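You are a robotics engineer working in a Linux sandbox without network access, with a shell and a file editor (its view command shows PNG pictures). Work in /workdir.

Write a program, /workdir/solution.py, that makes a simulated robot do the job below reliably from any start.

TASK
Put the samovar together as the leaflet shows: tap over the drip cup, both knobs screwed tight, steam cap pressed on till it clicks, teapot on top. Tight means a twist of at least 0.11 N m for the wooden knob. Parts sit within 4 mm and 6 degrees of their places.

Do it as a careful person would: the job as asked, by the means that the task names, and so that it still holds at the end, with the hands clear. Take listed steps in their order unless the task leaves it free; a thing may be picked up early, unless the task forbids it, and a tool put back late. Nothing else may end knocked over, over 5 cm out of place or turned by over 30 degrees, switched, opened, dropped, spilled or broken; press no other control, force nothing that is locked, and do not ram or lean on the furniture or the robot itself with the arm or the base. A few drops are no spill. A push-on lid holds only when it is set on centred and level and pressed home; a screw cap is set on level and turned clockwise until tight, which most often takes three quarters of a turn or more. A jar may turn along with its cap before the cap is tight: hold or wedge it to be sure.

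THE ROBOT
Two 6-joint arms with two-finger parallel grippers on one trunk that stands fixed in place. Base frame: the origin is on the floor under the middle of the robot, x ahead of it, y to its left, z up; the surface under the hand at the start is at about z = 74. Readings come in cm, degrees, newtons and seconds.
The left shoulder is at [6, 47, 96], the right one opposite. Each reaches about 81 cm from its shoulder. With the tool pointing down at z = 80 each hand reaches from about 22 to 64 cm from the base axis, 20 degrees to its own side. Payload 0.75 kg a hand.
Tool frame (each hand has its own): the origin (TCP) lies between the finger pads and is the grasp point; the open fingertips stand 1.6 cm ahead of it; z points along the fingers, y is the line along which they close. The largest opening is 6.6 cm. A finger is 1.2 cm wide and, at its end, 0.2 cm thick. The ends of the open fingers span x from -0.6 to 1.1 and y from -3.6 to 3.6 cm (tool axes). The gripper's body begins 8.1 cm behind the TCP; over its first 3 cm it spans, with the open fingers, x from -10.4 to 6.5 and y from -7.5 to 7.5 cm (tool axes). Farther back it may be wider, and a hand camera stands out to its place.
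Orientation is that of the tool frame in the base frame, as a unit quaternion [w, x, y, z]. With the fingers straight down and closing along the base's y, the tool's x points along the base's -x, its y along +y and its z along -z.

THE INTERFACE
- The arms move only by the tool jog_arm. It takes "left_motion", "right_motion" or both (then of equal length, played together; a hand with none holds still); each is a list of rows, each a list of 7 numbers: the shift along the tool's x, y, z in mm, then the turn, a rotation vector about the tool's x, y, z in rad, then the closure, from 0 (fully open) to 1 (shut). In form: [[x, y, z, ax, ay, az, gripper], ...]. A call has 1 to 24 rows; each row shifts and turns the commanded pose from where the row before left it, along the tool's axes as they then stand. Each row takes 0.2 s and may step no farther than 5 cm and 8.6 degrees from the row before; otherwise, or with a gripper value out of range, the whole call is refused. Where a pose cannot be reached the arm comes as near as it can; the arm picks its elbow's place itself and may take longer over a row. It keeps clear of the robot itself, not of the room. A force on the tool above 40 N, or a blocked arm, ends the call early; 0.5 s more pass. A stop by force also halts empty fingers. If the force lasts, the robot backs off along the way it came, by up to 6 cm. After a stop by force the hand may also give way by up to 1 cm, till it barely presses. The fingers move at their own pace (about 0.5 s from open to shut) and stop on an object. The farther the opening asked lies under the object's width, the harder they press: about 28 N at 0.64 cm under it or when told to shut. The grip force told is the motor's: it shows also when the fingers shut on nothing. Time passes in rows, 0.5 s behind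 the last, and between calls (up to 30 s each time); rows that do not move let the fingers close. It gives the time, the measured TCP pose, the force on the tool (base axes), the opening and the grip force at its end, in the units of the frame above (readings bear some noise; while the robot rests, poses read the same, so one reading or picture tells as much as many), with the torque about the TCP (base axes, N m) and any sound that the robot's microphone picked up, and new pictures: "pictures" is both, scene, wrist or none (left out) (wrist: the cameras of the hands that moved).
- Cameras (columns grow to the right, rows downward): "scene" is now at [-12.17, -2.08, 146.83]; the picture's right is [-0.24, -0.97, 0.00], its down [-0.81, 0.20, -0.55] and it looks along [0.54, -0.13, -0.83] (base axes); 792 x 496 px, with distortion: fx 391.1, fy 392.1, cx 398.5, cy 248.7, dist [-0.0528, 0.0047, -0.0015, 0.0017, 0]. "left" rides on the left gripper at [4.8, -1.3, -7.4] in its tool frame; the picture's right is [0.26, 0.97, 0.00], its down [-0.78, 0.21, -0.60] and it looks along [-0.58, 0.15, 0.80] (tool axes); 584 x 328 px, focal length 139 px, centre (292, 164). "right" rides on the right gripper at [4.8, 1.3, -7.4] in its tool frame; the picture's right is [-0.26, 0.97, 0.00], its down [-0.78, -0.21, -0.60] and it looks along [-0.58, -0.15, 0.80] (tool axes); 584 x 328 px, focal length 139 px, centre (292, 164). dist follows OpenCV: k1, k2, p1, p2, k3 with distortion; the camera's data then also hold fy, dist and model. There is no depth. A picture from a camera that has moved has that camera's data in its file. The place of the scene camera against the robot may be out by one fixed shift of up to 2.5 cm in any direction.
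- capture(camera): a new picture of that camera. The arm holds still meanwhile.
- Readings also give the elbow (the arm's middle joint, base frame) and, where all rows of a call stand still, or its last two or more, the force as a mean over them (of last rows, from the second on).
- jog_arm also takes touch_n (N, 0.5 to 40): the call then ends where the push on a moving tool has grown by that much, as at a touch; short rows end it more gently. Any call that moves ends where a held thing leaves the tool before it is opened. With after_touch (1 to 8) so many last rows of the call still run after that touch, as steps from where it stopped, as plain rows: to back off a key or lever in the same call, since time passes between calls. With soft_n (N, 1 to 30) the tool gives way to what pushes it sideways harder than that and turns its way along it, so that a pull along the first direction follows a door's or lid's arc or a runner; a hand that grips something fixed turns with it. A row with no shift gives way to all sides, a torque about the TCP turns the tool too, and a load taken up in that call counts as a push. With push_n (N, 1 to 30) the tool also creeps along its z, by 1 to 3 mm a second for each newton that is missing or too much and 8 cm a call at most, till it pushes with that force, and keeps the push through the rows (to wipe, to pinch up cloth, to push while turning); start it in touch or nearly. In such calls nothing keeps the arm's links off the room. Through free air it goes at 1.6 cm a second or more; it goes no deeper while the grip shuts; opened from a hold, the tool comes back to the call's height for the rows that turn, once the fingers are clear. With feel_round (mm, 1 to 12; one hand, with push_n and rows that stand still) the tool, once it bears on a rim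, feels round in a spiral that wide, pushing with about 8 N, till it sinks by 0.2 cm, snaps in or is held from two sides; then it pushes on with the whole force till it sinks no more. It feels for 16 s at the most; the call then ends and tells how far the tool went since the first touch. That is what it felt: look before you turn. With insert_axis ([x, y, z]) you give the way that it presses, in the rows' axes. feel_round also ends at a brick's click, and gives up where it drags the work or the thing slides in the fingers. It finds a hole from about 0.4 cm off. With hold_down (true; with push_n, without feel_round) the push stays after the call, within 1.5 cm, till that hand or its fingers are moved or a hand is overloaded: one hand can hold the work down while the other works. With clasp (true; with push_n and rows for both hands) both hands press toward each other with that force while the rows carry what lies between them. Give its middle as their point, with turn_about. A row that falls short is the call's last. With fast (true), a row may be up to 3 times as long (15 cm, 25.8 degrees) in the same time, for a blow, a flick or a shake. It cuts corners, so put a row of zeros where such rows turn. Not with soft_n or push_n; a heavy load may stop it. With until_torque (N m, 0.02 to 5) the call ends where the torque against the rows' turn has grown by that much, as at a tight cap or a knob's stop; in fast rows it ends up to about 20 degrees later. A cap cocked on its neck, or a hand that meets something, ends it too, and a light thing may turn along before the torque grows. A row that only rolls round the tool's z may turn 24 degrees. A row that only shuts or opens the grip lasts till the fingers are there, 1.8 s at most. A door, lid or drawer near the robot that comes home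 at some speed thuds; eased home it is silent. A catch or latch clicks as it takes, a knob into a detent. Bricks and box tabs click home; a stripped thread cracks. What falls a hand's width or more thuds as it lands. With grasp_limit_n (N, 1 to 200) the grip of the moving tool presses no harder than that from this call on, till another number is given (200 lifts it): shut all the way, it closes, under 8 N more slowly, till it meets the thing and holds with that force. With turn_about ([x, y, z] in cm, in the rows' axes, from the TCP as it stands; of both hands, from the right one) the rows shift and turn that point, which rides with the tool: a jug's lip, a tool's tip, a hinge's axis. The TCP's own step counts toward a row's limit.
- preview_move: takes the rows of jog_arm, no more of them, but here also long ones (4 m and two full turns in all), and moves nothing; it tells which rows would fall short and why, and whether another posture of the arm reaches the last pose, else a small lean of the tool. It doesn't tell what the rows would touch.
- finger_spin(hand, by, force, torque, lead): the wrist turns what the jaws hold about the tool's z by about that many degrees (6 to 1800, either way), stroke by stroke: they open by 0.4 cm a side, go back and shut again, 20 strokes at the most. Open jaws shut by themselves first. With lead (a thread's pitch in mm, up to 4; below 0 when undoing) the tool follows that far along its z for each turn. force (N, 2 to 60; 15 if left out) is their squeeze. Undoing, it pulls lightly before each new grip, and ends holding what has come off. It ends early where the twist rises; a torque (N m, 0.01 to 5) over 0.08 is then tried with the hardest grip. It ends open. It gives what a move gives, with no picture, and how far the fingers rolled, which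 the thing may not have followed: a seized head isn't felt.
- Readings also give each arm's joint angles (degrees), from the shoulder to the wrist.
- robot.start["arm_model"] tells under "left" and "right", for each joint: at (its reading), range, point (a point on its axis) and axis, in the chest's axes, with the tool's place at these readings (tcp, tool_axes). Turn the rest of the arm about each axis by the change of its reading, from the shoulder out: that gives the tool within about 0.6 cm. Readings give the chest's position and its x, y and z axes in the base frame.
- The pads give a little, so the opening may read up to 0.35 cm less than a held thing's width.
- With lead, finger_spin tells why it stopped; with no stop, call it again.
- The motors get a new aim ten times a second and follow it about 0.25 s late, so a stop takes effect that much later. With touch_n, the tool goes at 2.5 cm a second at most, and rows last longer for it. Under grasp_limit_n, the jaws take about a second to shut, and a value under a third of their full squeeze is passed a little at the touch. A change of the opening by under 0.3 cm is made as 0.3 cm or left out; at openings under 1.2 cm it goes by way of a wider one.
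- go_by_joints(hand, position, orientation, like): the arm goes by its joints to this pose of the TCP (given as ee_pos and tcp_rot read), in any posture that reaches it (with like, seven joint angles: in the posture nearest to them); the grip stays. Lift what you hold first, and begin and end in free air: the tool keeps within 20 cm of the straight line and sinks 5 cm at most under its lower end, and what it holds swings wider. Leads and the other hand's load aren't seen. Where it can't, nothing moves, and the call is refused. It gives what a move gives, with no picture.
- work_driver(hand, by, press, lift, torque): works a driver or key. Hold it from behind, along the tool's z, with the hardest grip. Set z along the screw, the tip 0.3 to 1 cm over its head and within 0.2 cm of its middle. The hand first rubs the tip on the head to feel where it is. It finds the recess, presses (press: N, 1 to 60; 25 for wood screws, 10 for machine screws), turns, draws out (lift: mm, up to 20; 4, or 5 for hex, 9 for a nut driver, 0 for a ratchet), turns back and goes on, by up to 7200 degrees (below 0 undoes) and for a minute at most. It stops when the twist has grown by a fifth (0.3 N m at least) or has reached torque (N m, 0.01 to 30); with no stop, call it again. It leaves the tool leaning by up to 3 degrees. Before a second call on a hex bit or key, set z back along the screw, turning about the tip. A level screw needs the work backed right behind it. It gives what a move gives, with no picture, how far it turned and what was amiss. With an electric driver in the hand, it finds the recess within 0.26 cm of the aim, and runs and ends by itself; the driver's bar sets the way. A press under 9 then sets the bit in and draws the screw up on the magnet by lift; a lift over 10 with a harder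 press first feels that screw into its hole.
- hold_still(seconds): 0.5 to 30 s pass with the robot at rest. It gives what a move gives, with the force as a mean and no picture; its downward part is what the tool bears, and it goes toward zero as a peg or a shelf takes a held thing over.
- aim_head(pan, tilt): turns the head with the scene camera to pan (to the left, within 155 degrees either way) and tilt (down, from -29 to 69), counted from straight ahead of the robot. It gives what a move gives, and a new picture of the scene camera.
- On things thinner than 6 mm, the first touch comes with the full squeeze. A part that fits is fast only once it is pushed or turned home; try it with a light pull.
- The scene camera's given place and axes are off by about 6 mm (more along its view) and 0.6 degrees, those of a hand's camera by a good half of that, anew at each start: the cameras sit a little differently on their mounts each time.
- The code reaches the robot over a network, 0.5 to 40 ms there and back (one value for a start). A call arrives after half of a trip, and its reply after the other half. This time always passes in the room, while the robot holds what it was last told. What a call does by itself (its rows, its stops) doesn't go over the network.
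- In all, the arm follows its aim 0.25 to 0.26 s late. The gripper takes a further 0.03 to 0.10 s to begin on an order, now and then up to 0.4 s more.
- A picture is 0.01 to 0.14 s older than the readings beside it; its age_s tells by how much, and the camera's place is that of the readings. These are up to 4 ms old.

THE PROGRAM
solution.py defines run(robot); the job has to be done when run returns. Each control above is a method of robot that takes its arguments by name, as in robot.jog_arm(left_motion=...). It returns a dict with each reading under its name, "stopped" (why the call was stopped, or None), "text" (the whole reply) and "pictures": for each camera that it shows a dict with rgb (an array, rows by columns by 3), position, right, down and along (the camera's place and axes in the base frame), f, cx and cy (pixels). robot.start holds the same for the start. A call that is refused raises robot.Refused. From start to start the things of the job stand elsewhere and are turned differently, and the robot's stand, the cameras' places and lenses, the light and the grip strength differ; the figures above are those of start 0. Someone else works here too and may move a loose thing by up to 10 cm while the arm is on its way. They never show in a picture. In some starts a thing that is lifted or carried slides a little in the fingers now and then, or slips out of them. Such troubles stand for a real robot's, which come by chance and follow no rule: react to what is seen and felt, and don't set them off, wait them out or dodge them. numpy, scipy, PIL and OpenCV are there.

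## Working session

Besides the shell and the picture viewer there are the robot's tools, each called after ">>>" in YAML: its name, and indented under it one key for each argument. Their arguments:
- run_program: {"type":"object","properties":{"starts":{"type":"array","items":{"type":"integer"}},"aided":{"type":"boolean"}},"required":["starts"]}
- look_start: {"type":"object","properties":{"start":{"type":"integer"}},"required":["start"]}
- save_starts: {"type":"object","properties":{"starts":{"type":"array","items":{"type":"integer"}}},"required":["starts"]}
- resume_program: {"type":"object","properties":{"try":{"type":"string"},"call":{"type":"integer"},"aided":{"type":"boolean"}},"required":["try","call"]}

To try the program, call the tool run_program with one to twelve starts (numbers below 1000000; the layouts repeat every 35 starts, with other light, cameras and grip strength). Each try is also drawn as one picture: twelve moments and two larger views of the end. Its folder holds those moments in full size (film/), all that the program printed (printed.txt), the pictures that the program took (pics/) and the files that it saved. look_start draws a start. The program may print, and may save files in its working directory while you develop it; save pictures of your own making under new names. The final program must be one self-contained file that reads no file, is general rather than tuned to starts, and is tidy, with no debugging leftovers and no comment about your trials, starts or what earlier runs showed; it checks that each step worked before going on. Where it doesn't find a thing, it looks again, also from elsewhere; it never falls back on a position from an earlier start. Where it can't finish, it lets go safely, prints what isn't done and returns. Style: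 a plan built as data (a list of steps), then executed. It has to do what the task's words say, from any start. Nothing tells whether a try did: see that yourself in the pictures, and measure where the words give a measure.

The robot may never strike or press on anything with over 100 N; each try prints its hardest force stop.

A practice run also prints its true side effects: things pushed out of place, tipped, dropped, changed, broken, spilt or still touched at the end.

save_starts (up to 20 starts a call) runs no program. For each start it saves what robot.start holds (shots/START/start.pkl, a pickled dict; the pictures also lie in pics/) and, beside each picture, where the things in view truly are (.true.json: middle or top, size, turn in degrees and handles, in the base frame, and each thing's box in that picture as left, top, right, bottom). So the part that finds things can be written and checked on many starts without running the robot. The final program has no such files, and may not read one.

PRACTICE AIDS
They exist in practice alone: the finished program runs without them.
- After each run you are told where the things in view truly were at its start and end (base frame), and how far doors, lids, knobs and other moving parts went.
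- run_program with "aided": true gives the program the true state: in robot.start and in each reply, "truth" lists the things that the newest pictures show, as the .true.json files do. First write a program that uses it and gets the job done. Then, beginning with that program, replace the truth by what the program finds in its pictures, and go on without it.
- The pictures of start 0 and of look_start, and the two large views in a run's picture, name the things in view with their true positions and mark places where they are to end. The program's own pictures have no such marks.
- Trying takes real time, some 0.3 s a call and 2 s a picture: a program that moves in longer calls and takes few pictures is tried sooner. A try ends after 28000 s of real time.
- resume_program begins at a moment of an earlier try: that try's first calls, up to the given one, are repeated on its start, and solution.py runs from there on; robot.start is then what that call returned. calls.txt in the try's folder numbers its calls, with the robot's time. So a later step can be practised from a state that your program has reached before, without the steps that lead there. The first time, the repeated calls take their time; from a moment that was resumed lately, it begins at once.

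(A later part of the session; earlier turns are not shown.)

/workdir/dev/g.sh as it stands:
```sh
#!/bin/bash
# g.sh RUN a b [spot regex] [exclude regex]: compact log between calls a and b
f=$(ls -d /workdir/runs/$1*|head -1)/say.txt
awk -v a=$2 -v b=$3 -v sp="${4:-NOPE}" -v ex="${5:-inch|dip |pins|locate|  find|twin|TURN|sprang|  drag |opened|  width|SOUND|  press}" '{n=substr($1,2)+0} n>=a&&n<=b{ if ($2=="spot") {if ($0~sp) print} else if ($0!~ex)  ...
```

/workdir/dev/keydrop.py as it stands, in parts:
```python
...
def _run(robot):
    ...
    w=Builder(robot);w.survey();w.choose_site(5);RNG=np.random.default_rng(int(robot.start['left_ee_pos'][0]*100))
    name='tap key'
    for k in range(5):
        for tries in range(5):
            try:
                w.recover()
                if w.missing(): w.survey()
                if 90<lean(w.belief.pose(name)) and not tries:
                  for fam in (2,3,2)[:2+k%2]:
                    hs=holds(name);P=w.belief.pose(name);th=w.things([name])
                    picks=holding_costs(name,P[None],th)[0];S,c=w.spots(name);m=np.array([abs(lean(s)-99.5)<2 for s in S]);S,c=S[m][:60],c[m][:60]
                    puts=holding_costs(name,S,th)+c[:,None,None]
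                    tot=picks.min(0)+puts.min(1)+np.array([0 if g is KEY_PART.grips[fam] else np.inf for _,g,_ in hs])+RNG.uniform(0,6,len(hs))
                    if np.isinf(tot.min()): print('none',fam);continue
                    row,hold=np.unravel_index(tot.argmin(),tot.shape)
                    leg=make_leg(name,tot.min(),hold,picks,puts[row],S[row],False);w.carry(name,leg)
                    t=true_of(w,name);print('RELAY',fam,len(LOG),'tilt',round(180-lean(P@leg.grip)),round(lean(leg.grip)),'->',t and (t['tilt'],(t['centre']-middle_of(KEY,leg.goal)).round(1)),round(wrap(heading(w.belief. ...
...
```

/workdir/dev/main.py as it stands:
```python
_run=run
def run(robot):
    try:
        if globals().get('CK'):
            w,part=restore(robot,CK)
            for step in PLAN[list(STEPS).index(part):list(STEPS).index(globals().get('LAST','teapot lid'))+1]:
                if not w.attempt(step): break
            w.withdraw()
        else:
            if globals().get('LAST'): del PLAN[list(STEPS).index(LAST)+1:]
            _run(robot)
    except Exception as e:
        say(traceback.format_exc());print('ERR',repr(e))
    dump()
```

```bash
cd /workdir/dev && sed -i 's/for fam in (2,3,2)\[:2+k%2\]/for fam in (3,2,3)[:2+k%2]/' keydrop.py && cat build.sh && echo > last.py && ./build.sh main.py keydrop.py last.py && echo ok
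```

```text
#!/bin/bash
# dev build: all modules + hooks + optional experiment file
cd /workdir/dev
{ for f in src/*.py; do cat $f; echo; echo; done; cat devhooks.py; [ -n "$1" ] && cat "$@"; } > /workdir/solution.py
python3 -c "import ast;ast.parse(open('/workdir/solution.py').read())"
ok
```

>>> run_program:
  starts: [439,440,421,422,423,424,425,426,427,428,429,430]
  aided: true

```text
start 439: the program ran to its end; ended at 98 s after 40 calls; force stops 0; side effects: none; picture: runs/076_start439/film.png
truly, at the start (base frame, cm): samovar foot middle [53.3, 12.2, 77.1], turned -85.0 degrees; ash pan middle [35.5, 3.3, 75.0], turned -70.0 degrees; iron grate middle [39.7, -7.3, 75.4], turned -92.0 degrees; samovar urn middle [57.6, 38.2, 82.9], turned 158.0 degrees; ring lid middle [57.5, -9.1, 75.7], turned -180.0 degrees; samovar crown middle [61.5, -27.6, 76.2], turned 67.0 degrees; small teapot middle [44.5, -28.2, 77.9], turned -46.0 degrees; small teapot lid middle [30.3, -26.4, 75.6], turned -104.0 degrees; tap key middle [35.1, 30.1, 77.1], turned 48.0 degrees; wooden knob middle [32.1, -15.4, 75.2], turned 168.0 degrees; wooden knob middle [38.3, 37.3, 75.2], turned -75.0 degrees; steam cap middle [45.2, -14.9, 75.0], turned -36.0 degrees; key block middle [35.0, 46.0, 75.1], turned -90.0 degrees
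truly, at the end (base frame, cm): samovar foot middle [53.3, 12.2, 77.1], turned -85.0 degrees; ash pan middle [35.5, 3.3, 75.0], turned -70.0 degrees; iron grate middle [39.7, -7.3, 75.4], turned -92.0 degrees; samovar urn middle [57.6, 38.2, 82.9], turned 158.0 degrees; ring lid middle [57.5, -9.1, 75.7], turned -180.0 degrees; samovar crown middle [61.5, -27.6, 76.2], turned 67.0 degrees; small teapot middle [44.5, -28.2, 77.9], turned -46.0 degrees; small teapot lid middle [30.3, -26.4, 75.6], turned -104.0 degrees; tap key middle [46.4, 32.9, 74.8], turned -168.0 degrees; wooden knob middle [32.1, -15.4, 75.2], turned 168.0 degrees; wooden knob middle [38.3, 37.3, 75.2], turned -75.0 degrees; steam cap middle [45.2, -14.9, 75.0], turned -36.0 degrees; key block middle [35.0, 46.0, 75.1], turned -90.0 degrees
IN HAND 31 1 1
 fell ([46.4, 32.9, 74.8], 99)
none 3
none 2
none 3
40 no way leads the urn to its seat
40 no way leads the urn to its seat
40 no way leads the urn to its seat
40 no way leads the urn to its seat
40 no way leads the urn to its seat

start 440: the program ran to its end; ended at 1337 s after 901 calls; force stops 0; side effects: none; picture: runs/076_start440/film.png
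truly, at the start (base frame, cm): samovar foot middle [54.3, -2.1, 77.1], turned -93.0 degrees; ash pan middle [35.9, -23.6, 75.0], turned -116.0 degrees; iron grate middle [45.4, -22.6, 75.4], turned -76.0 degrees; samovar urn middle [65.9, 24.4, 82.9], turned -180.0 degrees; ring lid middle [59.7, -21.7, 75.7], turned -93.0 degrees; samovar crown middle [58.5, -48.7, 76.2], turned 92.0 degrees; small teapot middle [45.9, -42.1, 77.9], turned 105.0 degrees; small teapot lid middle [36.0, -9.0, 75.6], turned -177.0 degrees; tap key middle [54.3, 44.3, 77.1], turned -131.0 degrees; wooden knob middle [41.1, -15.2, 75.2], turned -10.0 degrees; wooden knob middle [35.7, 13.8, 75.2], turned 40.0 degrees; steam cap middle [41.5, 12.5, 75.0], turned -104.0 degrees; key block middle [40.0, 36.0, 75.1], turned -90.0 degrees; leaflet middle [80.1, -34.7, 87.3], turned -89.0 degrees
truly, at the end (base frame, cm): samovar foot middle [32.2, 2.9, 77.1], turned -93.0 degrees; samovar urn middle [34.4, 2.7, 88.3], turned -93.0 degrees; ring lid middle [37.9, 2.6, 93.5], turned -94.0 degrees; samovar crown middle [37.9, 2.4, 97.4], turned -153.0 degrees; small teapot middle [38.0, 2.5, 102.3], turned -92.0 degrees; small teapot lid middle [37.9, 2.6, 107.2], turned -133.0 degrees; tap key middle [25.8, 3.1, 86.7], turned -93.0 degrees; wooden knob middle [37.5, -3.6, 94.6], turned 17.0 degrees; wooden knob middle [38.4, 8.8, 94.6], turned -111.0 degrees; steam cap middle [32.2, 3.0, 93.9], turned 42.0 degrees; key block middle [40.0, 36.0, 75.1], turned -90.0 degrees
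foot: the steam cap does not show where it was
The samovar is put together.

start 421: the program ran to its end; ended at 1317 s after 880 calls; force stops 0; side effects: none; picture: runs/076_start421/film.png
truly, at the start (base frame, cm): samovar foot middle [56.6, 9.0, 77.1], turned -105.0 degrees; ash pan middle [46.3, -10.1, 75.0], turned -101.0 degrees; iron grate middle [37.5, -10.1, 75.4], turned 163.0 degrees; samovar urn middle [55.9, 36.1, 82.9], turned 89.0 degrees; ring lid middle [60.8, -11.8, 75.7], turned -173.0 degrees; samovar crown middle [65.1, -36.5, 76.2], turned -162.0 degrees; small teapot middle [43.6, -43.8, 77.9], turned -88.0 degrees; small teapot lid middle [46.1, -27.1, 75.6], turned -70.0 degrees; tap key middle [39.6, 45.5, 77.1], turned -66.0 degrees; wooden knob middle [35.0, 14.5, 75.2], turned -108.0 degrees; wooden knob middle [35.7, 51.8, 75.2], turned -8.0 degrees; steam cap middle [56.1, -23.8, 75.0], turned -2.0 degrees; key block middle [40.0, 41.0, 75.1], turned -90.0 degrees
truly, at the end (base frame, cm): samovar foot middle [34.1, 3.0, 77.1], turned -105.0 degrees; samovar urn middle [36.3, 2.6, 88.3], turned -105.0 degrees; ring lid middle [39.9, 1.8, 93.5], turned -106.0 degrees; samovar crown middle [39.8, 1.7, 97.4], turned -106.0 degrees; small teapot middle [39.9, 1.8, 102.3], turned -105.0 degrees; small teapot lid middle [39.9, 1.8, 107.2], turned -144.0 degrees; tap key middle [28.0, 4.7, 86.7], turned -105.0 degrees; wooden knob middle [38.2, -4.2, 94.6], turned 80.0 degrees; wooden knob middle [41.6, 7.8, 94.6], turned 37.0 degrees; steam cap middle [34.3, 3.3, 93.9], turned -35.0 degrees; key block middle [40.0, 41.0, 75.1], turned -90.0 degrees
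foot: not in sight: foot
The samovar is put together.

start 422: the program ran to its end; ended at 3633 s after 2933 calls; force stops 0; side effects: none; picture: runs/076_start422/film.png
truly, at the start (base frame, cm): samovar foot middle [49.6, -2.6, 77.1], turned -88.0 degrees; ash pan middle [32.8, -11.9, 75.0], turned 178.0 degrees; iron grate middle [36.8, -23.7, 75.4], turned -104.0 degrees; samovar urn middle [50.0, 19.9, 82.9], turned -12.0 degrees; ring lid middle [50.8, -21.4, 75.7], turned -88.0 degrees; samovar crown middle [54.7, -38.9, 76.2], turned -33.0 degrees; small teapot middle [33.4, -41.8, 77.9], turned -105.0 degrees; small teapot lid middle [25.4, -24.1, 75.6], turned 157.0 degrees; tap key middle [29.8, 22.7, 77.1], turned 121.0 degrees; wooden knob middle [22.4, -5.9, 75.2], turned -169.0 degrees; wooden knob middle [30.1, 10.4, 75.2], turned 43.0 degrees; steam cap middle [24.3, -13.5, 75.0], turned 35.0 degrees; key block middle [30.0, 31.0, 75.1], turned -90.0 degrees; leaflet middle [75.0, -32.7, 87.3], turned -91.0 degrees
truly, at the end (base frame, cm): samovar foot middle [31.7, 0.3, 77.1], turned -87.0 degrees; samovar urn middle [33.8, 0.4, 88.3], turned -88.0 degrees; ring lid middle [37.5, 0.4, 93.5], turned -89.0 degrees; samovar crown middle [37.5, 0.5, 97.4], turned 43.0 degrees; small teapot middle [37.4, 0.4, 102.3], turned -87.0 degrees; small teapot lid middle [37.4, 0.4, 107.2], turned 70.0 degrees; tap key middle [25.3, 0.0, 86.7], turned 91.0 degrees; wooden knob middle [37.7, -5.8, 94.6], turned 167.0 degrees; wooden knob middle [37.4, 6.6, 94.6], turned -116.0 degrees; steam cap middle [31.7, 0.2, 93.9], turned -53.0 degrees; key block middle [30.0, 31.0, 75.1], turned -90.0 degrees
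foot: the first knob has moved
urn: the urn does not go in
urn: the urn does not go in
urn: the urn does not go in
urn: the urn does not go in
urn: the urn does not go in
urn: the urn does not go in
urn: the urn does not go in
The samovar is put together.

start 423: the program ran to its end; ended at 1474 s after 962 calls; force stops 0; side effects: none; picture: runs/076_start423/film.png
truly, at the start (base frame, cm): samovar foot middle [46.6, -2.3, 77.1], turned -112.0 degrees; ash pan middle [39.5, -17.6, 75.0], turned -112.0 degrees; iron grate middle [36.6, -27.4, 75.4], turned 103.0 degrees; samovar urn middle [60.1, 28.1, 82.9], turned -149.0 degrees; ring lid middle [54.3, -26.5, 75.7], turned 95.0 degrees; samovar crown middle [53.2, -44.4, 76.2], turned -100.0 degrees; small teapot middle [38.5, -47.0, 77.9], turned -74.0 degrees; small teapot lid middle [27.2, -16.3, 75.6], turned 125.0 degrees; tap key middle [36.4, 11.7, 77.1], turned -43.0 degrees; wooden knob middle [33.6, 21.5, 75.2], turned 122.0 degrees; wooden knob middle [28.7, 18.6, 75.2], turned 63.0 degrees; steam cap middle [29.6, -4.7, 75.0], turned -16.0 degrees; key block middle [30.0, 31.0, 75.1], turned -90.0 degrees
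truly, at the end (base frame, cm): samovar foot middle [31.1, 4.7, 77.1], turned -113.0 degrees; samovar urn middle [33.0, 3.9, 88.3], turned -113.0 degrees; ring lid middle [36.3, 2.5, 93.5], turned -113.0 degrees; samovar crown middle [36.5, 2.5, 97.4], turned -121.0 degrees; small teapot middle [36.6, 2.3, 102.3], turned -114.0 degrees; small teapot lid middle [36.6, 2.4, 107.2], turned 90.0 degrees; tap key middle [25.2, 7.2, 86.7], turned -113.0 degrees; wooden knob middle [38.7, 8.2, 94.6], turned -125.0 degrees; wooden knob middle [33.9, -3.3, 94.6], turned -55.0 degrees; steam cap middle [31.0, 4.7, 93.9], turned -168.0 degrees; key block middle [30.0, 31.0, 75.1], turned -90.0 degrees
The samovar is put together.

start 424: the program ran to its end; ended at 1563 s after 1004 calls; force stops 0; side effects: none; picture: runs/076_start424/film.png
truly, at the start (base frame, cm): samovar foot middle [58.5, 12.5, 77.1], turned -77.0 degrees; ash pan middle [36.0, 0.6, 75.0], turned 161.0 degrees; iron grate middle [28.4, -15.7, 75.4], turned -56.0 degrees; samovar urn middle [53.6, 38.8, 82.9], turned -173.0 degrees; ring lid middle [51.8, -6.9, 75.7], turned 99.0 degrees; samovar crown middle [51.5, -24.5, 76.2], turned 113.0 degrees; small teapot middle [35.4, -31.7, 77.9], turned 117.0 degrees; small teapot lid middle [47.8, -44.4, 75.6], turned 104.0 degrees; tap key middle [32.9, 48.4, 77.1], turned 40.0 degrees; wooden knob middle [30.9, 22.3, 75.2], turned -166.0 degrees; wooden knob middle [27.7, 14.8, 75.2], turned -142.0 degrees; steam cap middle [40.8, 18.9, 75.0], turned 122.0 degrees; key block middle [30.0, 41.0, 75.1], turned -90.0 degrees
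truly, at the end (base frame, cm): samovar foot middle [26.9, 0.5, 77.1], turned -32.0 degrees; iron grate middle [30.0, 5.4, 79.8], turned -177.0 degrees; samovar urn middle [28.0, 2.2, 88.3], turned -31.0 degrees; ring lid middle [29.8, 5.3, 93.5], turned -31.0 degrees; samovar crown middle [29.8, 5.4, 97.4], turned -129.0 degrees; small teapot middle [30.0, 5.3, 102.3], turned -32.0 degrees; small teapot lid middle [29.9, 5.2, 107.2], turned -92.0 degrees; tap key middle [23.6, -5.1, 86.7], turned -31.0 degrees; wooden knob middle [24.5, 8.5, 94.6], turned -55.0 degrees; wooden knob middle [35.1, 2.1, 94.6], turned 160.0 degrees; steam cap middle [26.8, 0.3, 93.9], turned -114.0 degrees; key block middle [30.0, 41.0, 75.1], turned -90.0 degrees
The samovar is put together.

start 425: the program ran to its end; ended at 1640 s after 1076 calls; force stops 0; side effects: none; picture: runs/076_start425/film.png
truly, at the start (base frame, cm): samovar foot middle [46.5, 1.3, 77.1], turned -85.0 degrees; ash pan middle [26.0, -23.1, 75.0], turned 78.0 degrees; iron grate middle [37.3, -23.8, 75.4], turned -71.0 degrees; samovar urn middle [69.0, 26.7, 82.9], turned 148.0 degrees; ring lid middle [55.6, -19.4, 75.7], turned -99.0 degrees; samovar crown middle [52.2, -39.5, 76.2], turned -47.0 degrees; small teapot middle [36.1, -41.7, 77.9], turned -131.0 degrees; small teapot lid middle [28.4, -3.5, 75.6], turned -112.0 degrees; tap key middle [39.4, 15.4, 77.1], turned -49.0 degrees; wooden knob middle [31.7, 13.0, 75.2], turned -119.0 degrees; wooden knob middle [25.8, -12.1, 75.2], turned -147.0 degrees; steam cap middle [25.5, 24.1, 75.0], turned 178.0 degrees; key block middle [30.0, 36.0, 75.1], turned -90.0 degrees; leaflet middle [78.4, -22.4, 87.3],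 turned -90.0 degrees
truly, at the end (base frame, cm): samovar foot middle [31.8, -0.7, 77.1], turned -85.0 degrees; samovar urn middle [34.0, -0.5, 88.3], turned -87.0 degrees; ring lid middle [37.6, -0.1, 93.5], turned -86.0 degrees; samovar crown middle [37.6, -0.4, 97.4], turned -35.0 degrees; small teapot middle [37.5, -0.2, 102.3], turned -86.0 degrees; small teapot lid middle [37.5, -0.2, 107.2], turned -107.0 degrees; tap key middle [25.5, -1.0, 86.7], turned 94.0 degrees; wooden knob middle [37.2, 6.1, 94.6], turned -123.0 degrees; wooden knob middle [38.0, -6.3, 94.6], turned 29.0 degrees; steam cap middle [31.8, -0.5, 93.9], turned -13.0 degrees; key block middle [30.0, 36.0, 75.1], turned -90.0 degrees
ring lid: the right arm was stopped: stopped in row 5 (right hand): the held thing left the tool; the commanded pose is now the measured one
crown: the right arm was stopped: stopped in row 8 (right hand): the held thing left the tool; the commanded pose is now the measured one
The samovar is put together.

start 426: the program ran to its end; ended at 1425 s after 927 calls; force stops 0; side effects: none; picture: runs/076_start426/film.png
truly, at the start (base frame, cm): samovar foot middle [49.4, 4.1, 77.1], turned -103.0 degrees; ash pan middle [38.9, -8.9, 75.0], turned 88.0 degrees; iron grate middle [40.8, -18.3, 75.4], turned -151.0 degrees; samovar urn middle [58.8, 33.2, 82.9], turned 123.0 degrees; ring lid middle [60.4, -18.4, 75.7], turned -103.0 degrees; samovar crown middle [62.2, -36.6, 76.2], turned -98.0 degrees; small teapot middle [47.0, -47.4, 77.9], turned -55.0 degrees; small teapot lid middle [37.8, -29.5, 75.6], turned 24.0 degrees; tap key middle [31.2, 5.4, 77.1], turned 154.0 degrees; wooden knob middle [32.9, 0.4, 75.2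], turned 20.0 degrees; wooden knob middle [35.1, 25.1, 75.2], turned -35.0 degrees; steam cap middle [32.2, -14.3, 75.0], turned -27.0 degrees; key block middle [35.0, 36.0, 75.1], turned -90.0 degrees
truly, at the end (base frame, cm): samovar foot middle [31.8, 2.6, 77.1], turned -103.0 degrees; samovar urn middle [33.9, 2.1, 88.3], turned -103.0 degrees; ring lid middle [37.7, 1.2, 93.5], turned -104.0 degrees; samovar crown middle [37.6, 1.3, 97.4], turned -81.0 degrees; small teapot middle [37.8, 1.3, 102.3], turned -104.0 degrees; small teapot lid middle [37.8, 1.2, 107.2], turned -50.0 degrees; tap key middle [25.7, 4.0, 86.7], turned -103.0 degrees; wooden knob middle [36.2, -4.8, 94.6], turned 114.0 degrees; wooden knob middle [39.2, 7.2, 94.6], turned -99.0 degrees; steam cap middle [32.1, 2.6, 93.9], turned -83.0 degrees; key block middle [35.0, 36.0, 75.1], turned -90.0 degrees
foot: not in sight: teapot
The samovar is put together.

start 427: the program ran to its end; ended at 1285 s after 831 calls; force stops 0; side effects: none; picture: runs/076_start427/film.png
truly, at the start (base frame, cm): samovar foot middle [41.2, 2.4, 77.1], turned -82.0 degrees; ash pan middle [62.0, 2.9, 75.0], turned 79.0 degrees; iron grate middle [36.2, -19.1, 75.4], turned 154.0 degrees; samovar urn middle [50.9, 27.4, 82.9], turned -176.0 degrees; ring lid middle [52.4, -17.2, 75.7], turned -104.0 degrees; samovar crown middle [51.2, -36.5, 76.2], turned -123.0 degrees; small teapot middle [36.3, -41.7, 77.9], turned 112.0 degrees; small teapot lid middle [30.5, -28.4, 75.6], turned 5.0 degrees; tap key middle [42.5, 46.3, 77.1], turned -52.0 degrees; wooden knob middle [28.2, 26.7, 75.2], turned 52.0 degrees; wooden knob middle [33.8, -10.9, 75.2], turned 12.0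 degrees; steam cap middle [29.9, 21.0, 75.0], turned 130.0 degrees; key block middle [30.0, 36.0, 75.1], turned -90.0 degrees
truly, at the end (base frame, cm): samovar foot middle [30.6, 0.3, 77.1], turned -81.0 degrees; samovar urn middle [32.8, 0.8, 88.3], turned -80.0 degrees; ring lid middle [36.4, 1.4, 93.5], turned -81.0 degrees; samovar crown middle [36.5, 1.5, 97.4], turned -144.0 degrees; small teapot middle [36.5, 1.5, 102.3], turned -80.0 degrees; small teapot lid middle [36.5, 1.5, 107.2], turned -119.0 degrees; tap key middle [24.4, -0.7, 86.7], turned -80.0 degrees; wooden knob middle [35.5, 7.5, 94.6], turned -106.0 degrees; wooden knob middle [37.4, -4.7, 94.6], turned 112.0 degrees; steam cap middle [30.7, 0.5, 93.9], turned -146.0 degrees; key block middle [30.0, 36.0, 75.1], turned -90.0 degrees
The samovar is put together.

start 428: the program ran to its end; ended at 1299 s after 823 calls; force stops 0; side effects: none; picture: runs/076_start428/film.png
truly, at the start (base frame, cm): samovar foot middle [64.0, 14.4, 77.1], turned 123.0 degrees; ash pan middle [38.7, -34.0, 75.0], turned 58.0 degrees; iron grate middle [43.0, 3.8, 75.4], turned 151.0 degrees; samovar urn middle [69.0, 45.3, 82.9], turned -163.0 degrees; ring lid middle [67.5, -12.2, 75.7], turned 94.0 degrees; samovar crown middle [61.7, -38.5, 76.2], turned 4.0 degrees; small teapot middle [48.7, -38.9, 77.9], turned -90.0 degrees; small teapot lid middle [43.9, -11.9, 75.6], turned 16.0 degrees; tap key middle [49.6, 50.0, 77.1], turned -4.0 degrees; wooden knob middle [32.9, -12.7, 75.2], turned -60.0 degrees; wooden knob middle [42.4, 28.3, 75.2], turned 92.0 degrees; steam cap middle [40.2, -4.5, 75.0], turned 54.0 degrees; key block middle [40.0, 41.0, 75.1],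 turned -90.0 degrees
truly, at the end (base frame, cm): samovar foot middle [49.5, 24.7, 77.1], turned 122.0 degrees; samovar urn middle [47.4, 23.8, 88.3], turned 128.0 degrees; ring lid middle [67.5, -12.2, 75.7], turned 94.0 degrees; samovar crown middle [50.1, 7.2, 76.2], turned 98.0 degrees; small teapot middle [53.3, 47.1, 77.9], turned -84.0 degrees; small teapot lid middle [43.9, -11.9, 75.6], turned 16.0 degrees; tap key middle [54.0, 29.1, 86.7], turned -51.0 degrees; wooden knob middle [35.7, 7.7, 75.8], turned -139.0 degrees; wooden knob middle [41.2, 53.0, 75.8], turned 81.0 degrees; steam cap middle [40.2, -4.5, 75.0], turned 54.0 degrees; key block middle [40.0, 41.0, 75.1], turned -90.0 degrees
grate: the left arm was stopped: stopped in row 8 (left hand): the held thing left the tool; the commanded pose is now the measured one
ring lid: no clear path for the left arm
ring lid: no clear path for the left arm
ring lid: no clear path for the left arm
ring lid: no clear path for the left arm
ring lid: no clear path for the left arm
ring lid: no clear path for the left arm
ring lid: no clear path for the left arm
ring lid: no clear path for the left arm
ring lid: no clear path for the left arm
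ring lid: the left arm was stopped: stopped in row 5 (left hand): the held thing left the tool; the commanded pose is now the measured one
Not done: ring lid, first knob, second knob, steam cap, crown, teapot, teapot lid

start 429: the program ran to its end; ended at 1534 s after 954 calls; force stops 0; side effects: none; picture: runs/076_start429/film.png
truly, at the start (base frame, cm): samovar foot middle [57.5, 12.1, 77.1], turned -89.0 degrees; ash pan middle [40.0, -26.8, 75.0], turned -159.0 degrees; iron grate middle [39.5, -13.5, 75.4], turned -15.0 degrees; samovar urn middle [59.3, 36.2, 82.9], turned 104.0 degrees; ring lid middle [59.9, -11.6, 75.7], turned -167.0 degrees; samovar crown middle [57.3, -29.5, 76.2], turned -125.0 degrees; small teapot middle [37.0, -36.5, 77.9], turned 179.0 degrees; small teapot lid middle [36.6, -3.2, 75.6], turned 154.0 degrees; tap key middle [34.5, 31.7, 77.1], turned -30.0 degrees; wooden knob middle [40.8, 19.5, 75.2], turned 20.0 degrees; wooden knob middle [38.4, 54.3, 75.2], turned 77.0 degrees; steam cap middle [29.5, -9.5, 75.0], turned 27.0 degrees; key block middle [35.0, 41.0, 75.1], turned -90.0 degrees
truly, at the end (base frame, cm): samovar foot middle [30.5, 1.8, 77.1], turned -92.0 degrees; samovar urn middle [32.8, 1.7, 88.3], turned -92.0 degrees; ring lid middle [36.4, 1.6, 93.5], turned -92.0 degrees; samovar crown middle [36.6, 1.5, 97.4], turned -54.0 degrees; small teapot middle [36.7, 1.5, 102.3], turned -91.0 degrees; small teapot lid middle [36.6, 1.6, 107.2], turned 3.0 degrees; tap key middle [24.3, 2.0, 86.7], turned -92.0 degrees; wooden knob middle [36.2, -4.6, 94.6], turned -107.0 degrees; wooden knob middle [36.6, 7.8, 94.6], turned -113.0 degrees; steam cap middle [30.6, 1.7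, 93.9], turned 162.0 degrees; key block middle [35.0, 41.0, 75.1], turned -90.0 degrees
The samovar is put together.

start 430: the program ran to its end; ended at 1311 s after 894 calls; force stops 0; side effects: none; picture: runs/076_start430/film.png
truly, at the start (base frame, cm): samovar foot middle [46.8, 6.3, 77.1], turned -96.0 degrees; ash pan middle [26.1, -5.5, 75.0], turned 49.0 degrees; iron grate middle [35.8, -12.2, 75.4], turned 115.0 degrees; samovar urn middle [53.6, 34.1, 82.9], turned -76.0 degrees; ring lid middle [51.6, -13.8, 75.7], turned -91.0 degrees; samovar crown middle [54.7, -31.4, 76.2], turned 55.0 degrees; small teapot middle [32.6, -37.3, 77.9], turned 156.0 degrees; small teapot lid middle [29.7, -21.5, 75.6], turned -82.0 degrees; tap key middle [32.7, 48.9, 77.1], turned -77.0 degrees; wooden knob middle [30.6, 21.9, 75.2], turned -173.0 degrees; wooden knob middle [26.9, 8.8, 75.2], turned -147.0 degrees; steam cap middle [27.4, -13.4, 75.0], turned 129.0 degrees; key block middle [30.0, 41.0, 75.1], turned -90.0 degrees; leaflet middle [74.5, -16.9, 87.3], turned -91.0 degrees
truly, at the end (base frame, cm): samovar foot middle [31.3, 2.3, 77.1], turned -97.0 degrees; samovar urn middle [33.4, 2.2, 88.3], turned -98.0 degrees; ring lid middle [36.9, 1.7, 93.5], turned -98.0 degrees; samovar crown middle [37.0, 1.6, 97.4], turned 153.0 degrees; small teapot middle [37.2, 1.4, 102.3], turned -99.0 degrees; small teapot lid middle [37.2, 1.5, 107.2], turned -179.0 degrees; tap key middle [24.9, 3.4, 86.7], turned -98.0 degrees; wooden knob middle [37.7, 7.8, 94.6], turned -100.0 degrees; wooden knob middle [36.0, -4.4, 94.6], turned -17.0 degrees; steam cap middle [31.1, 2.5, 93.9], turned 66.0 degrees; key block middle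 [30.0, 41.0, 75.1], turned -90.0 degrees
steam cap: the steam cap does not show where it was
The samovar is put together.
```

```bash
cd /workdir/dev && cp final_v2.py ../solution.py; n=$(grep "STEP ring lid" ../runs/076_start428/say.txt | head -1 | sed 's/\[\([0-9]*\)\].*/\1/'); ./g.sh 076_start428 $((n-1)) $((n+60)) "NOPE" "inch|dip |pins|  find|twin|turn |  drag |width|opened" | head -16; grep -v '#dev' src/80_rig.py src/82_survey.py src/65_room.py -h | grep -n "no clear path" -B26 -A10 | cut -d- -f2- | cut -c1-170; sed -n '/^def find_path/,$p;/^def route/,$p' src/65_room.py | head -5; grep -n "^def " src/65_room.py src/70_arm.py
```

```text
[540] placed tap key [-0.03 -0.02 0.02 -0.04 0.29 0.15] T c [54.7, 28.2, 86.7] tilt 0 yaw -58.0 be [-0.29 0.29 0.02]
[540] yaw doubt tap key 1.270034829580733
[540] misfit tap key [0. 0.04 0.02 0.27 -0.12 0.15] T c [54.7, 28.2, 86.7] tilt 0 yaw -58.0 be [-0.29 0.29 0.02]
[540] aside 0.028729637166461902
[540] STEP ring lid t 857.7
[540] LEG teapot left cost 7.3 False [48. 8. 74.] -> [52. 47. 74.] yaw -84 lean 0 tilt 40
[551] pick teapot left miss [0.03 -0.03 -0.08 -0. 0. 0.] [-57.65 53.39 58.7 41.93 70.77 79.19] T c [47.8, 7.0, 77.9] tilt 0 yaw 46.0 be [-0.25 0.5 0.06]
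[556] in hand [-0.08 0.01 0.01 -0.23 -0.5 0.1] T c [47.4, 7.2, 81.2] tilt 1 yaw 47.0 be [-0.32 0.39 0.02]
[556] NO safe way
[556] TROUBLE no clear path for the left arm
[557] NO safe way
[557] TROUBLE no clear path for the left arm
[558] safe way False
[566] settled [0.42 0.33 0.3 0.36 -1.03 0.35] T c [53.4, 47.2, 78.2] tilt 1 yaw -84.0 be [-0.51 0.52 0.05]
[569] down [0.33 0.24 0.06 -0.08 -0.96 0.51]
[573] placed teapot [0.26 0.21 0. 0.03 -0.04 0.68] T c [53.3, 47.1, 77.9] tilt 0 yaw -84.0 be [-0.57 0.5 0.05]

    def park(self, hand):
        if abs(self.arms[hand].joints - PARKED[hand]).max() > 5:
            self.go_alone(hand, PARKED[hand])

    def overlook(self, name=None):
        """Look with the head, with both arms out of its view."""
        for hand in HANDS:
            self.park(hand)
        return self.look('scene', name)

    def go(self, hand, joints):
        """Bring an arm to these readings on a clear path, with the other arm parked."""
        other = HANDS[hand == 'left']
        self.park(other)
        self.go_alone(hand, joints, [(RESTING_ARM, shift(20, SHOULDERS[other][1], 100))])

    def go_alone(self, hand, joints, extra=()):
        arm, balls, errors = self.arms[hand], hand_balls(self.reply[hand + '_width']), self.belief.flaws[hand][LASTING]
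        held = [name for name in self.belief.riders(hand) if name in self.known]
        for name in held:
            own = shape_balls(PARTS[name].shape)
            balls = np.vstack([balls, np.c_[apply(inv(arm.tool) @ self.belief.pose(name), own[:, :3]), own[:, 3]]])
        route = Route(hand, arm.joints + errors, joints + errors, balls, arm.load, self.things(held) + list(extra))
        way = held and route.safe_way(lambda tools: self.risk(held[0], tools)) or route.short_way()
        if not way:
266:            raise Trouble(f'no clear path for the {hand} arm')
        arm.travel([stretch - errors for stretch in way])

    def table_margins(self, points):
        """How far inside the table's edges, and ahead of the platform, each set of points lies."""
        margins = points[..., 0].min(-1) - PLATFORM_FRONT
        for corner, (x, y) in zip(self.table, unit(np.roll(self.table, -1, 0) - self.table)):
            margins = np.minimum(margins, (points @ [-y, x, 0]).min(-1) - corner @ [-y, x])
        return margins

    def risk(self, name, tools):
src/65_room.py:7:def shape_gaps(shape, points):
src/65_room.py:16:def shape_balls(shape):
src/65_room.py:24:def middle_of(shape, pose):
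src/65_room.py:28:def clearance(points, radii, things, fixtures=True, enough=4.):
src/70_arm.py:164:def row_counts(hand, joints):
src/70_arm.py:170:def eased(count):
```

```bash
cd /workdir/dev && n=$(grep "STEP urn" ../runs/076_start422/say.txt | head -1 | sed 's/\[\([0-9]*\)\].*/\1/'); ./g.sh 076_start422 $((n-3)) $((n+110)) "urn|foot" "inch|pins|  find|twin|turn |  drag |width|opened|sunk|doubt|aside|misfit" | head -44
```

```text
[232] spot foot ok d19 sh0.73 n177/177 sur0.9 [0.02 0.02 -0.07] [0.4 -0.3 0.2] tf [-0.06 -0.1 0.1] yaw -0 tilt 0
[232] spot urn ok d37 sh0.53 n167/166 sur0.1 [-0.02 -0.02 0.03] [-0. -0. 0.2] tf [0.05 0.02 -0.05] yaw -0 tilt 0
[232] placed grate [-0. -0.03 0.01 -0. -0.02 0.2] T c [37.6, 0.6, 79.8] tilt 0 yaw 169.0 be [0.05 0.06 -0.02]
[232] STEP urn t 438.1
[232] LEG urn left cost 2.3 True [51. 24. 74.] -> [38. 1. 79.] yaw -87 lean 0 tilt 40
[237] spot foot ok d28 sh0.74 n77/77 sur0.1 [-0.07 0. 0.04] [0.2 0.1 -0.] tf [0.02 -0.09 -0.01] yaw 0 tilt 0
[240] spot urn ok d27 sh0.71 n189/189 sur0.1 [-0.06 -0.05 -0.05] [0.1 0. -0.1] tf [0.08 0.06 0.03] yaw 0 tilt 0
[242] spot urn ok d24 sh0.66 n178/178 sur0.4 [-0.02 0.02 -0.02] [0.4 -0.3 -0.1] tf [0.03 -0.01 -0.] yaw 0 tilt 0
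[244] pick urn left miss [-0.13 0.05 -0.14 0. -0. -0.] [-38.18 18.01 105.8 50.5 32.99 -75.63] T c [50.0, 19.9, 82.9] tilt 0 yaw -12.0 be [-0.02 -0.02 0.02]
[249] spot urn ok d21 sh0.64 n149/153 sur0.1 [-0.04 0.03 0.01] [0.2 -0.1 0.] tf [0.06 -0.09 -0.05] yaw -0 tilt 0
[249] in hand [0.26 0.04 0.05 -0.12 -0.2 0.1] T c [50.2, 19.9, 85.9] tilt 0 yaw -12.0 be [-0.05 0.08 0.05]
[249] safe way True
[252] spot urn ok d21 sh0.59 n150/151 sur0.0 [-0. 0.03 0.] [0.1 -0.1 0.] tf [-0.07 -0.07 -0.05] yaw -0 tilt 1
[254] spot urn ok d21 sh0.57 n150/151 sur0.0 [-0.01 0.01 -0.] [0.1 -0. 0.] tf [-0.5 0.38 -0.58] yaw -0 tilt 1
[257] settled [0.14 -0.17 1.44 -0.64 -0.67 -0.28] T c [33.4, 0.8, 89.1] tilt 1 yaw -88.0 be [0.61 -0.43 0.61]
[258] dip 0.2 0.03 F -4.27
[259] dip 0.4 0.03 F -1.58
[260] dip 0.6 0.04 F 0.58
[261] dip 0.8 0.04 F 1.39
[262] dip 1.0 0.05 F 2.82
[263] dip 1.2 0.09 F 3.78
[264] dip 1.4 0.10 F 4.67
[265] dip 1.6 0.12 F 5.2
[266] dip 1.8 0.13 F 6.54
[266] poke [0. 0.] False [0.4 -0.61 1.32 -1.46 -0.07 0.95] T c [33.7, 0.6, 89.1] tilt 3 yaw -87.0 be [0.57 -0.73 0.48]
[271] settled [0.05 -0.12 1.4 -0.71 -0.22 0.09] T c [33.3, 0.9, 89.2] tilt 2 yaw -88.0 be [0.62 -0.47 0.47]
[272] dip 0.2 -0.01 F -5.04
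[273] dip 0.4 -0.00 F -2.93
[274] dip 0.6 0.02 F 0.28
[275] dip 0.8 0.02 F 1.85
[276] dip 1.0 0.04 F 3.12
[276] poke [0. 0.] False [0.13 -0.34 1.36 -1.15 0.1 0.58] T c [33.4, 0.7, 89.2] tilt 2 yaw -87.0 be [0.6 -0.56 0.43]
[282] settled [0.4 -0.17 1.34 -0.38 -0.41 -0.07] T c [33.7, 0.8, 89.1] tilt 2 yaw -88.0 be [0.57 -0.42 0.51]
[283] dip 0.2 0.00 F -4.85
[284] dip 0.4 0.01 F -1.54
[285] dip 0.6 0.02 F 0.52
[286] dip 0.8 0.01 F 1.36
[287] dip 1.0 0.05 F 3.03
[288] dip 1.2 0.05 F 4.7
[289] dip 1.4 0.07 F 3.82
[290] dip 1.6 0.07 F 5.17
[291] dip 1.8 0.09 F 7.37
[291] poke [0.27 0.] False [0.62 -0.7 1.26 -1.01 -0.19 0.1] T c [33.8, 0.6, 89.1] tilt 4 yaw -87.0 be [0.69 -0.82 0.43]
[293] spot urn ok d21 sh0.54 n159/150 sur7.4 [-0.19 0.45 0.01] [2. 0.7 0.] tf [-0.44 0.11 -0.42] yaw -1 tilt 4
```

```bash
cd /workdir/dev && ./g.sh 076_start422 252 254 "." "inch|pins|  find|twin|turn |  drag " | cut -c1-150; grep -E "LEG urn|settled" ../runs/076_start422/say.txt | awk '/LEG urn/{if($0~/True/){print;k=1}} /settled/{if(k){print;k=0}}' | sed 's/  */ /g; s/TRUE z \[[^]]*\]//' | cut -c1-150; echo; grep -E "LEG|way|TROUBLE" ../runs/076_start428/say.txt | awk '{n=substr($1,2)+0} n>=573' | sed 's/  */ /g' | cut -c1-110 | head -22; sed -n '/^class Route/,$p' src/65_room.py | grep -v '#dev' | cut -c1-160; ls ../runs/076_start428/*.pkl | xargs -n1 basename | tr '\n' ' '
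```

```text
[252] spot urn ok d21 sh0.59 n150/151 sur0.0 [-0. 0.03 0.] [0.1 -0.1 0.] tf [-0.07 -0.07 -0.05] yaw -0 tilt 1
[252] spot teapot ok d57 sh0.75 n25/30 sur1.2 [-1.17 0.77 -1.46] [1.2 1. -0.5] tf [0.99 -0.85 1.42] yaw -0 tilt 0
[254] spot urn ok d21 sh0.57 n150/151 sur0.0 [-0.01 0.01 -0.] [0.1 -0. 0.] tf [-0.5 0.38 -0.58] yaw -0 tilt 1
[254] spot teapot BAD d57 sh0.34 n22/22 sur0.2 [0.07 0.02 -0.11] [0. 0. 0.] tf [-0.26 -0.1 0.07] yaw -1 tilt 0
[232] LEG urn left cost 2.3 True [51. 24. 74.] -> [38. 1. 79.] yaw -87 lean 0 tilt 40
[257] settled [ 0.14 -0.17 1.44 -0.64 -0.67 -0.28]  c [33.4, 0.8, 89.1] tilt 1 yaw -88.0 belief-err [ 0.61 -0.43 0.61]
[496] LEG urn left cost 2.6 True [56. 28. 74.] -> [38. 1. 79.] yaw -87 lean 0 tilt 40
[528] settled [ 0.1 -0.15 1.4 -0.18 -0.46 -0.44]  c [33.5, 0.7, 89.1] tilt 1 yaw -89.0 belief-err [ 0.47 -0.24 0.56]
[789] LEG urn left cost 2.6 True [57. 28. 74.] -> [38. 1. 79.] yaw -87 lean 0 tilt 40
[817] settled [ 0.16 -0.1 1.37 -0.26 -0.35 -0.11]  c [33.6, 0.6, 89.1] tilt 1 yaw -88.0 belief-err [ 0.43 -0.18 0.54]
[1045] LEG urn left cost 2.5 True [56. 28. 74.] -> [38. 1. 79.] yaw -87 lean 0 tilt 40
[1067] settled [ 0.11 -0.15 1.38 -0.36 -0.42 -0.01]  c [33.5, 0.7, 89.1] tilt 1 yaw -88.0 belief-err [ 0.48 -0.33 0.55]
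[1293] LEG urn left cost 2.5 True [56. 28. 74.] -> [38. 1. 79.] yaw -87 lean 0 tilt 40
[1316] settled [ 0.12 -0.1 1.31 -0.4 -0.23 -0. ]  c [33.5, 0.8, 89.1] tilt 1 yaw -88.0 belief-err [ 0.48 -0.38 0.49]
[1574] LEG urn left cost 2.6 True [57. 28. 74.] -> [38. 1. 79.] yaw -87 lean 0 tilt 40
[1600] settled [ 0.1 -0.19 1.35 -0.61 -0.25 0.05]  c [33.5, 0.8, 89.1] tilt 1 yaw -88.0 belief-err [ 0.47 -0.48 0.52]
[1839] LEG urn left cost 2.6 True [56. 28. 74.] -> [38. 1. 79.] yaw -87 lean 0 tilt 40
[1863] settled [ 0.17 -0.15 1.35 -0.33 -0.66 0.06]  c [33.5, 0.6, 89.1] tilt 1 yaw -87.0 belief-err [ 0.55 -0.31 0.52]
[2125] LEG urn left cost 2.6 True [57. 28. 74.] -> [38. 1. 79.] yaw -87 lean 0 tilt 40
[2162] settled [ 0.26 -0.12 1.32 -0.41 -0.61 0.1 ]  c [33.6, 0.8, 89.1] tilt 1 yaw -88.0 belief-err [ 0.54 -0.42 0.49]

[576] LEG crown left cost 8.1 False [50. -3. 74.] -> [47. 36. 74.] yaw -23 lean 0 tilt 30
[592] NO safe way
[592] TROUBLE no clear path for the left arm
[593] safe way True
[607] LEG crown left cost 7.5 False [49. 5. 74.] -> [47. 36. 74.] yaw -83 lean 0 tilt 20
[627] NO safe way
[627] TROUBLE no clear path for the left arm
[628] safe way True
[641] LEG crown left cost 7.5 False [49. 5. 74.] -> [47. 36. 74.] yaw -83 lean 0 tilt 20
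[656] NO safe way
[656] TROUBLE no clear path for the left arm
[657] safe way True
[677] LEG crown left cost 7.5 False [49. 5. 74.] -> [47. 36. 74.] yaw -83 lean 0 tilt 20
[693] NO safe way
[693] TROUBLE no clear path for the left arm
[694] safe way True
[710] LEG crown left cost 7.5 False [49. 5. 74.] -> [47. 36. 74.] yaw -83 lean 0 tilt 20
[722] NO safe way
[722] TROUBLE no clear path for the left arm
[723] safe way True
[736] LEG crown left cost 7.5 False [49. 4. 74.] -> [47. 36. 74.] yaw -83 lean 0 tilt 20
[754] NO safe way
class Route:
    """Ways for an arm, with the balls and the load (N) on its tool, from one set of joint angles to another among things.

    A way is a list of stretches, each a row of joint angles that the arm passes without a halt.
    """

    def __init__(self, hand, start, goal, balls, load, things):
        self.hand, self.start, self.goal, self.balls, self.load, self.things = hand, start, goal, balls, load, things
        self.ends = chain(hand, np.array([start, goal]))[-1]
        self.end_gaps = clearance(*arm_balls(hand, np.array([start, goal]), balls), things, enough=2.5) - .3
        self.shortfalls = {}

    def needed(self, joints):
        """The gap to keep; less near an end that has less."""
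        distances = norm(chain(self.hand, joints)[-1][..., None, :3, 3] - self.ends[:, :3, 3], axis=-1)
        return np.minimum((self.end_gaps + .3 * distances).min(-1), 2.5)

    def shortfall(self, start, end):
        key = start.tobytes() + end.tobytes()
        if key not in self.shortfalls:
            joints = np.linspace(start, end, int(abs((end - start) * JOINT_SWEEP).sum() / 1.5) + 2)
            self.shortfalls[key] = (self.needed(joints) - clearance(*arm_balls(self.hand, joints, self.balls), self.things)).max(initial=0)
        return self.shortfalls[key]

    def short_way(self):
        """The shortest clear way with at most one corner over each end; None if there is none."""
        def corners(tool):
            inward = unit((SHOULDERS[self.hand] - tool[:3, 3]) * [1, 1, 0])
            tools = [shift(inward * back + Z * up) @ tool for up in (0, 4, 8, 13, 19, 26) for back in (0, 4, 10, 18)]
            return [[]] + [[corner] for corner in solve(self.hand, np.array(tools[1:])) if leeway(corner) > -3]

        paths = [[self.start, *first, *second, self.goal] for first, second in itertools.product(*map(corners, self.ends))]
        paths.sort(key=lambda path: norm(np.diff(path, axis=0) * JOINT_SWEEP, axis=1).sum() + 3 * len(path))
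        best, least = None, .7
        for path in paths:
            legs = list(zip(path, path[1:]))
            if least and all(self.shortfall(*leg) < least for leg in legs[::2] + legs[1::2]):
                best, least = [np.linspace(*leg, 9) for leg in legs], max(self.shortfall(*leg) for leg in legs)
        return best

    def safe_way(self, risk):
        """The clear way with the least risk, which is told for tool poses; if it can, it keeps the load from tipping."""
        steps = strides(chain(self.hand, np.linspace(self.start, self.goal, 9))[-1])
        shares = np.linspace(0, 1, int(max(norm(steps[:, :2].sum(0)) / 3, norm(steps[:, 3:], axis=1).sum() / .2)) + 3)
        first, last = self.ends
        *_, sine, cosine = Rotation.from_matrix(last[:3, :3] @ first[:3, :3].T).as_quat()
        twist = np.degrees(steps[:, 5].sum())
        twist += wrap(np.degrees(2 * np.arctan2(sine, cosine)) - twist)
        tipping = between(first, turn(Z, -twist) @ last)
        level = np.array([turn(Z, twist * share) @ nudge(first, tipping * share) for share in shares])
        for tools in (level, chain(self.hand, np.linspace(self.start, self.goal, len(shares)))[-1]):
            path = self.thread(tools, risk)
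            if len(path) and all(self.shortfall(*leg) < .7 for leg in zip(path, path[1:])):
                return [path]
        return None

    def thread(self, tools, risk):
        """The joint angles of the cheapest way through a grid of places round the straight line, with the tool turned as in tools."""
        first, last = self.ends[:, :3, 3]
        count = int(abs(last[2] - first[2]) / 3) + 2
        levels = np.sort(np.r_[np.linspace(first[2], last[2], count), max(first[2], last[2]) + np.arange(3, 19, 3)])
        sideways = np.outer(np.arange(-15, 16, 3), turn(Z, heading(last - first))[:3, 1])
        grid = np.tile(tools[:, None, None], (1, len(sideways), len(levels), 1, 1))
        grid[..., :3, 3] = np.linspace(first, last, len(tools))[:, None, None] + sideways[:, None]
        grid[..., 2, 3] = levels
        joints = solve(self.hand, grid)
        costs = np.ravel([risk(poses) + self.crowding(angles) for poses, angles in zip(grid, joints)])
        cells, joints = np.indices(grid.shape[:3]).reshape(3, -1).T, joints.reshape(-1, 6)
        pairs = cKDTree(cells).query_pairs(1.8, output_type='ndarray')
        pairs = pairs[np.isfinite(costs[pairs]).all(1) & (np.ptp(joints[pairs], axis=1).max(1) < 40)]
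        graph = csr_matrix((costs[pairs].sum(1) * norm(np.ptp(cells[pairs], axis=1), axis=1), pairs.T), (len(costs),) * 2)
        source, target = (norm(grid - end, axis=(-1, -2)).argmin() for end in self.ends)
        onward, nodes = csgraph.dijkstra(graph, False, target, True)[1], [source]
        while onward[nodes[-1]] >= 0:
            nodes.append(onward[nodes[-1]])
        path = joints[nodes]
        path[1:-1] = (path[:-2] + 2 * path[1:-1] + path[2:]) / 4
        return path if len(path) > 1 else []

    def crowding(self, joints):
        """What speaks against these joint angles for their nearness to things, to the joints' limits and to the shoulder's."""
        balls, needed, slack = arm_balls(self.hand, joints, self.balls), self.needed(joints), leeway(joints)
        spare, ends = clearance(*balls, self.things, False, 6) - needed, np.array([self.start, self.goal])
        strength = torques(self.hand, ends, self.load)[:, 1].max(initial=MOST_TORQUE) - torques(self.hand, joints, self.load)[..., 1]
        free = (spare > 0) & (clearance(*balls, []) > needed - .4) & (slack > leeway(ends).min(initial=0) - 3) & (strength > -.05)
        return np.where(free, 12 * np.exp(-spare.clip(0) / 1.2) + 3 * np.exp(-slack.clip(0) / 5) + 3 * np.exp(-strength.clip(0) / .3), np.inf)
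ck0.pkl ck251.pkl ck286.pkl ck302.pkl ck347.pkl ck495.pkl ck540.pkl ck576.pkl ck607.pkl ck641.pkl ck677.pkl ck710.pkl ck736.pkl ck775.pkl ck806.pkl log.pkl 
```

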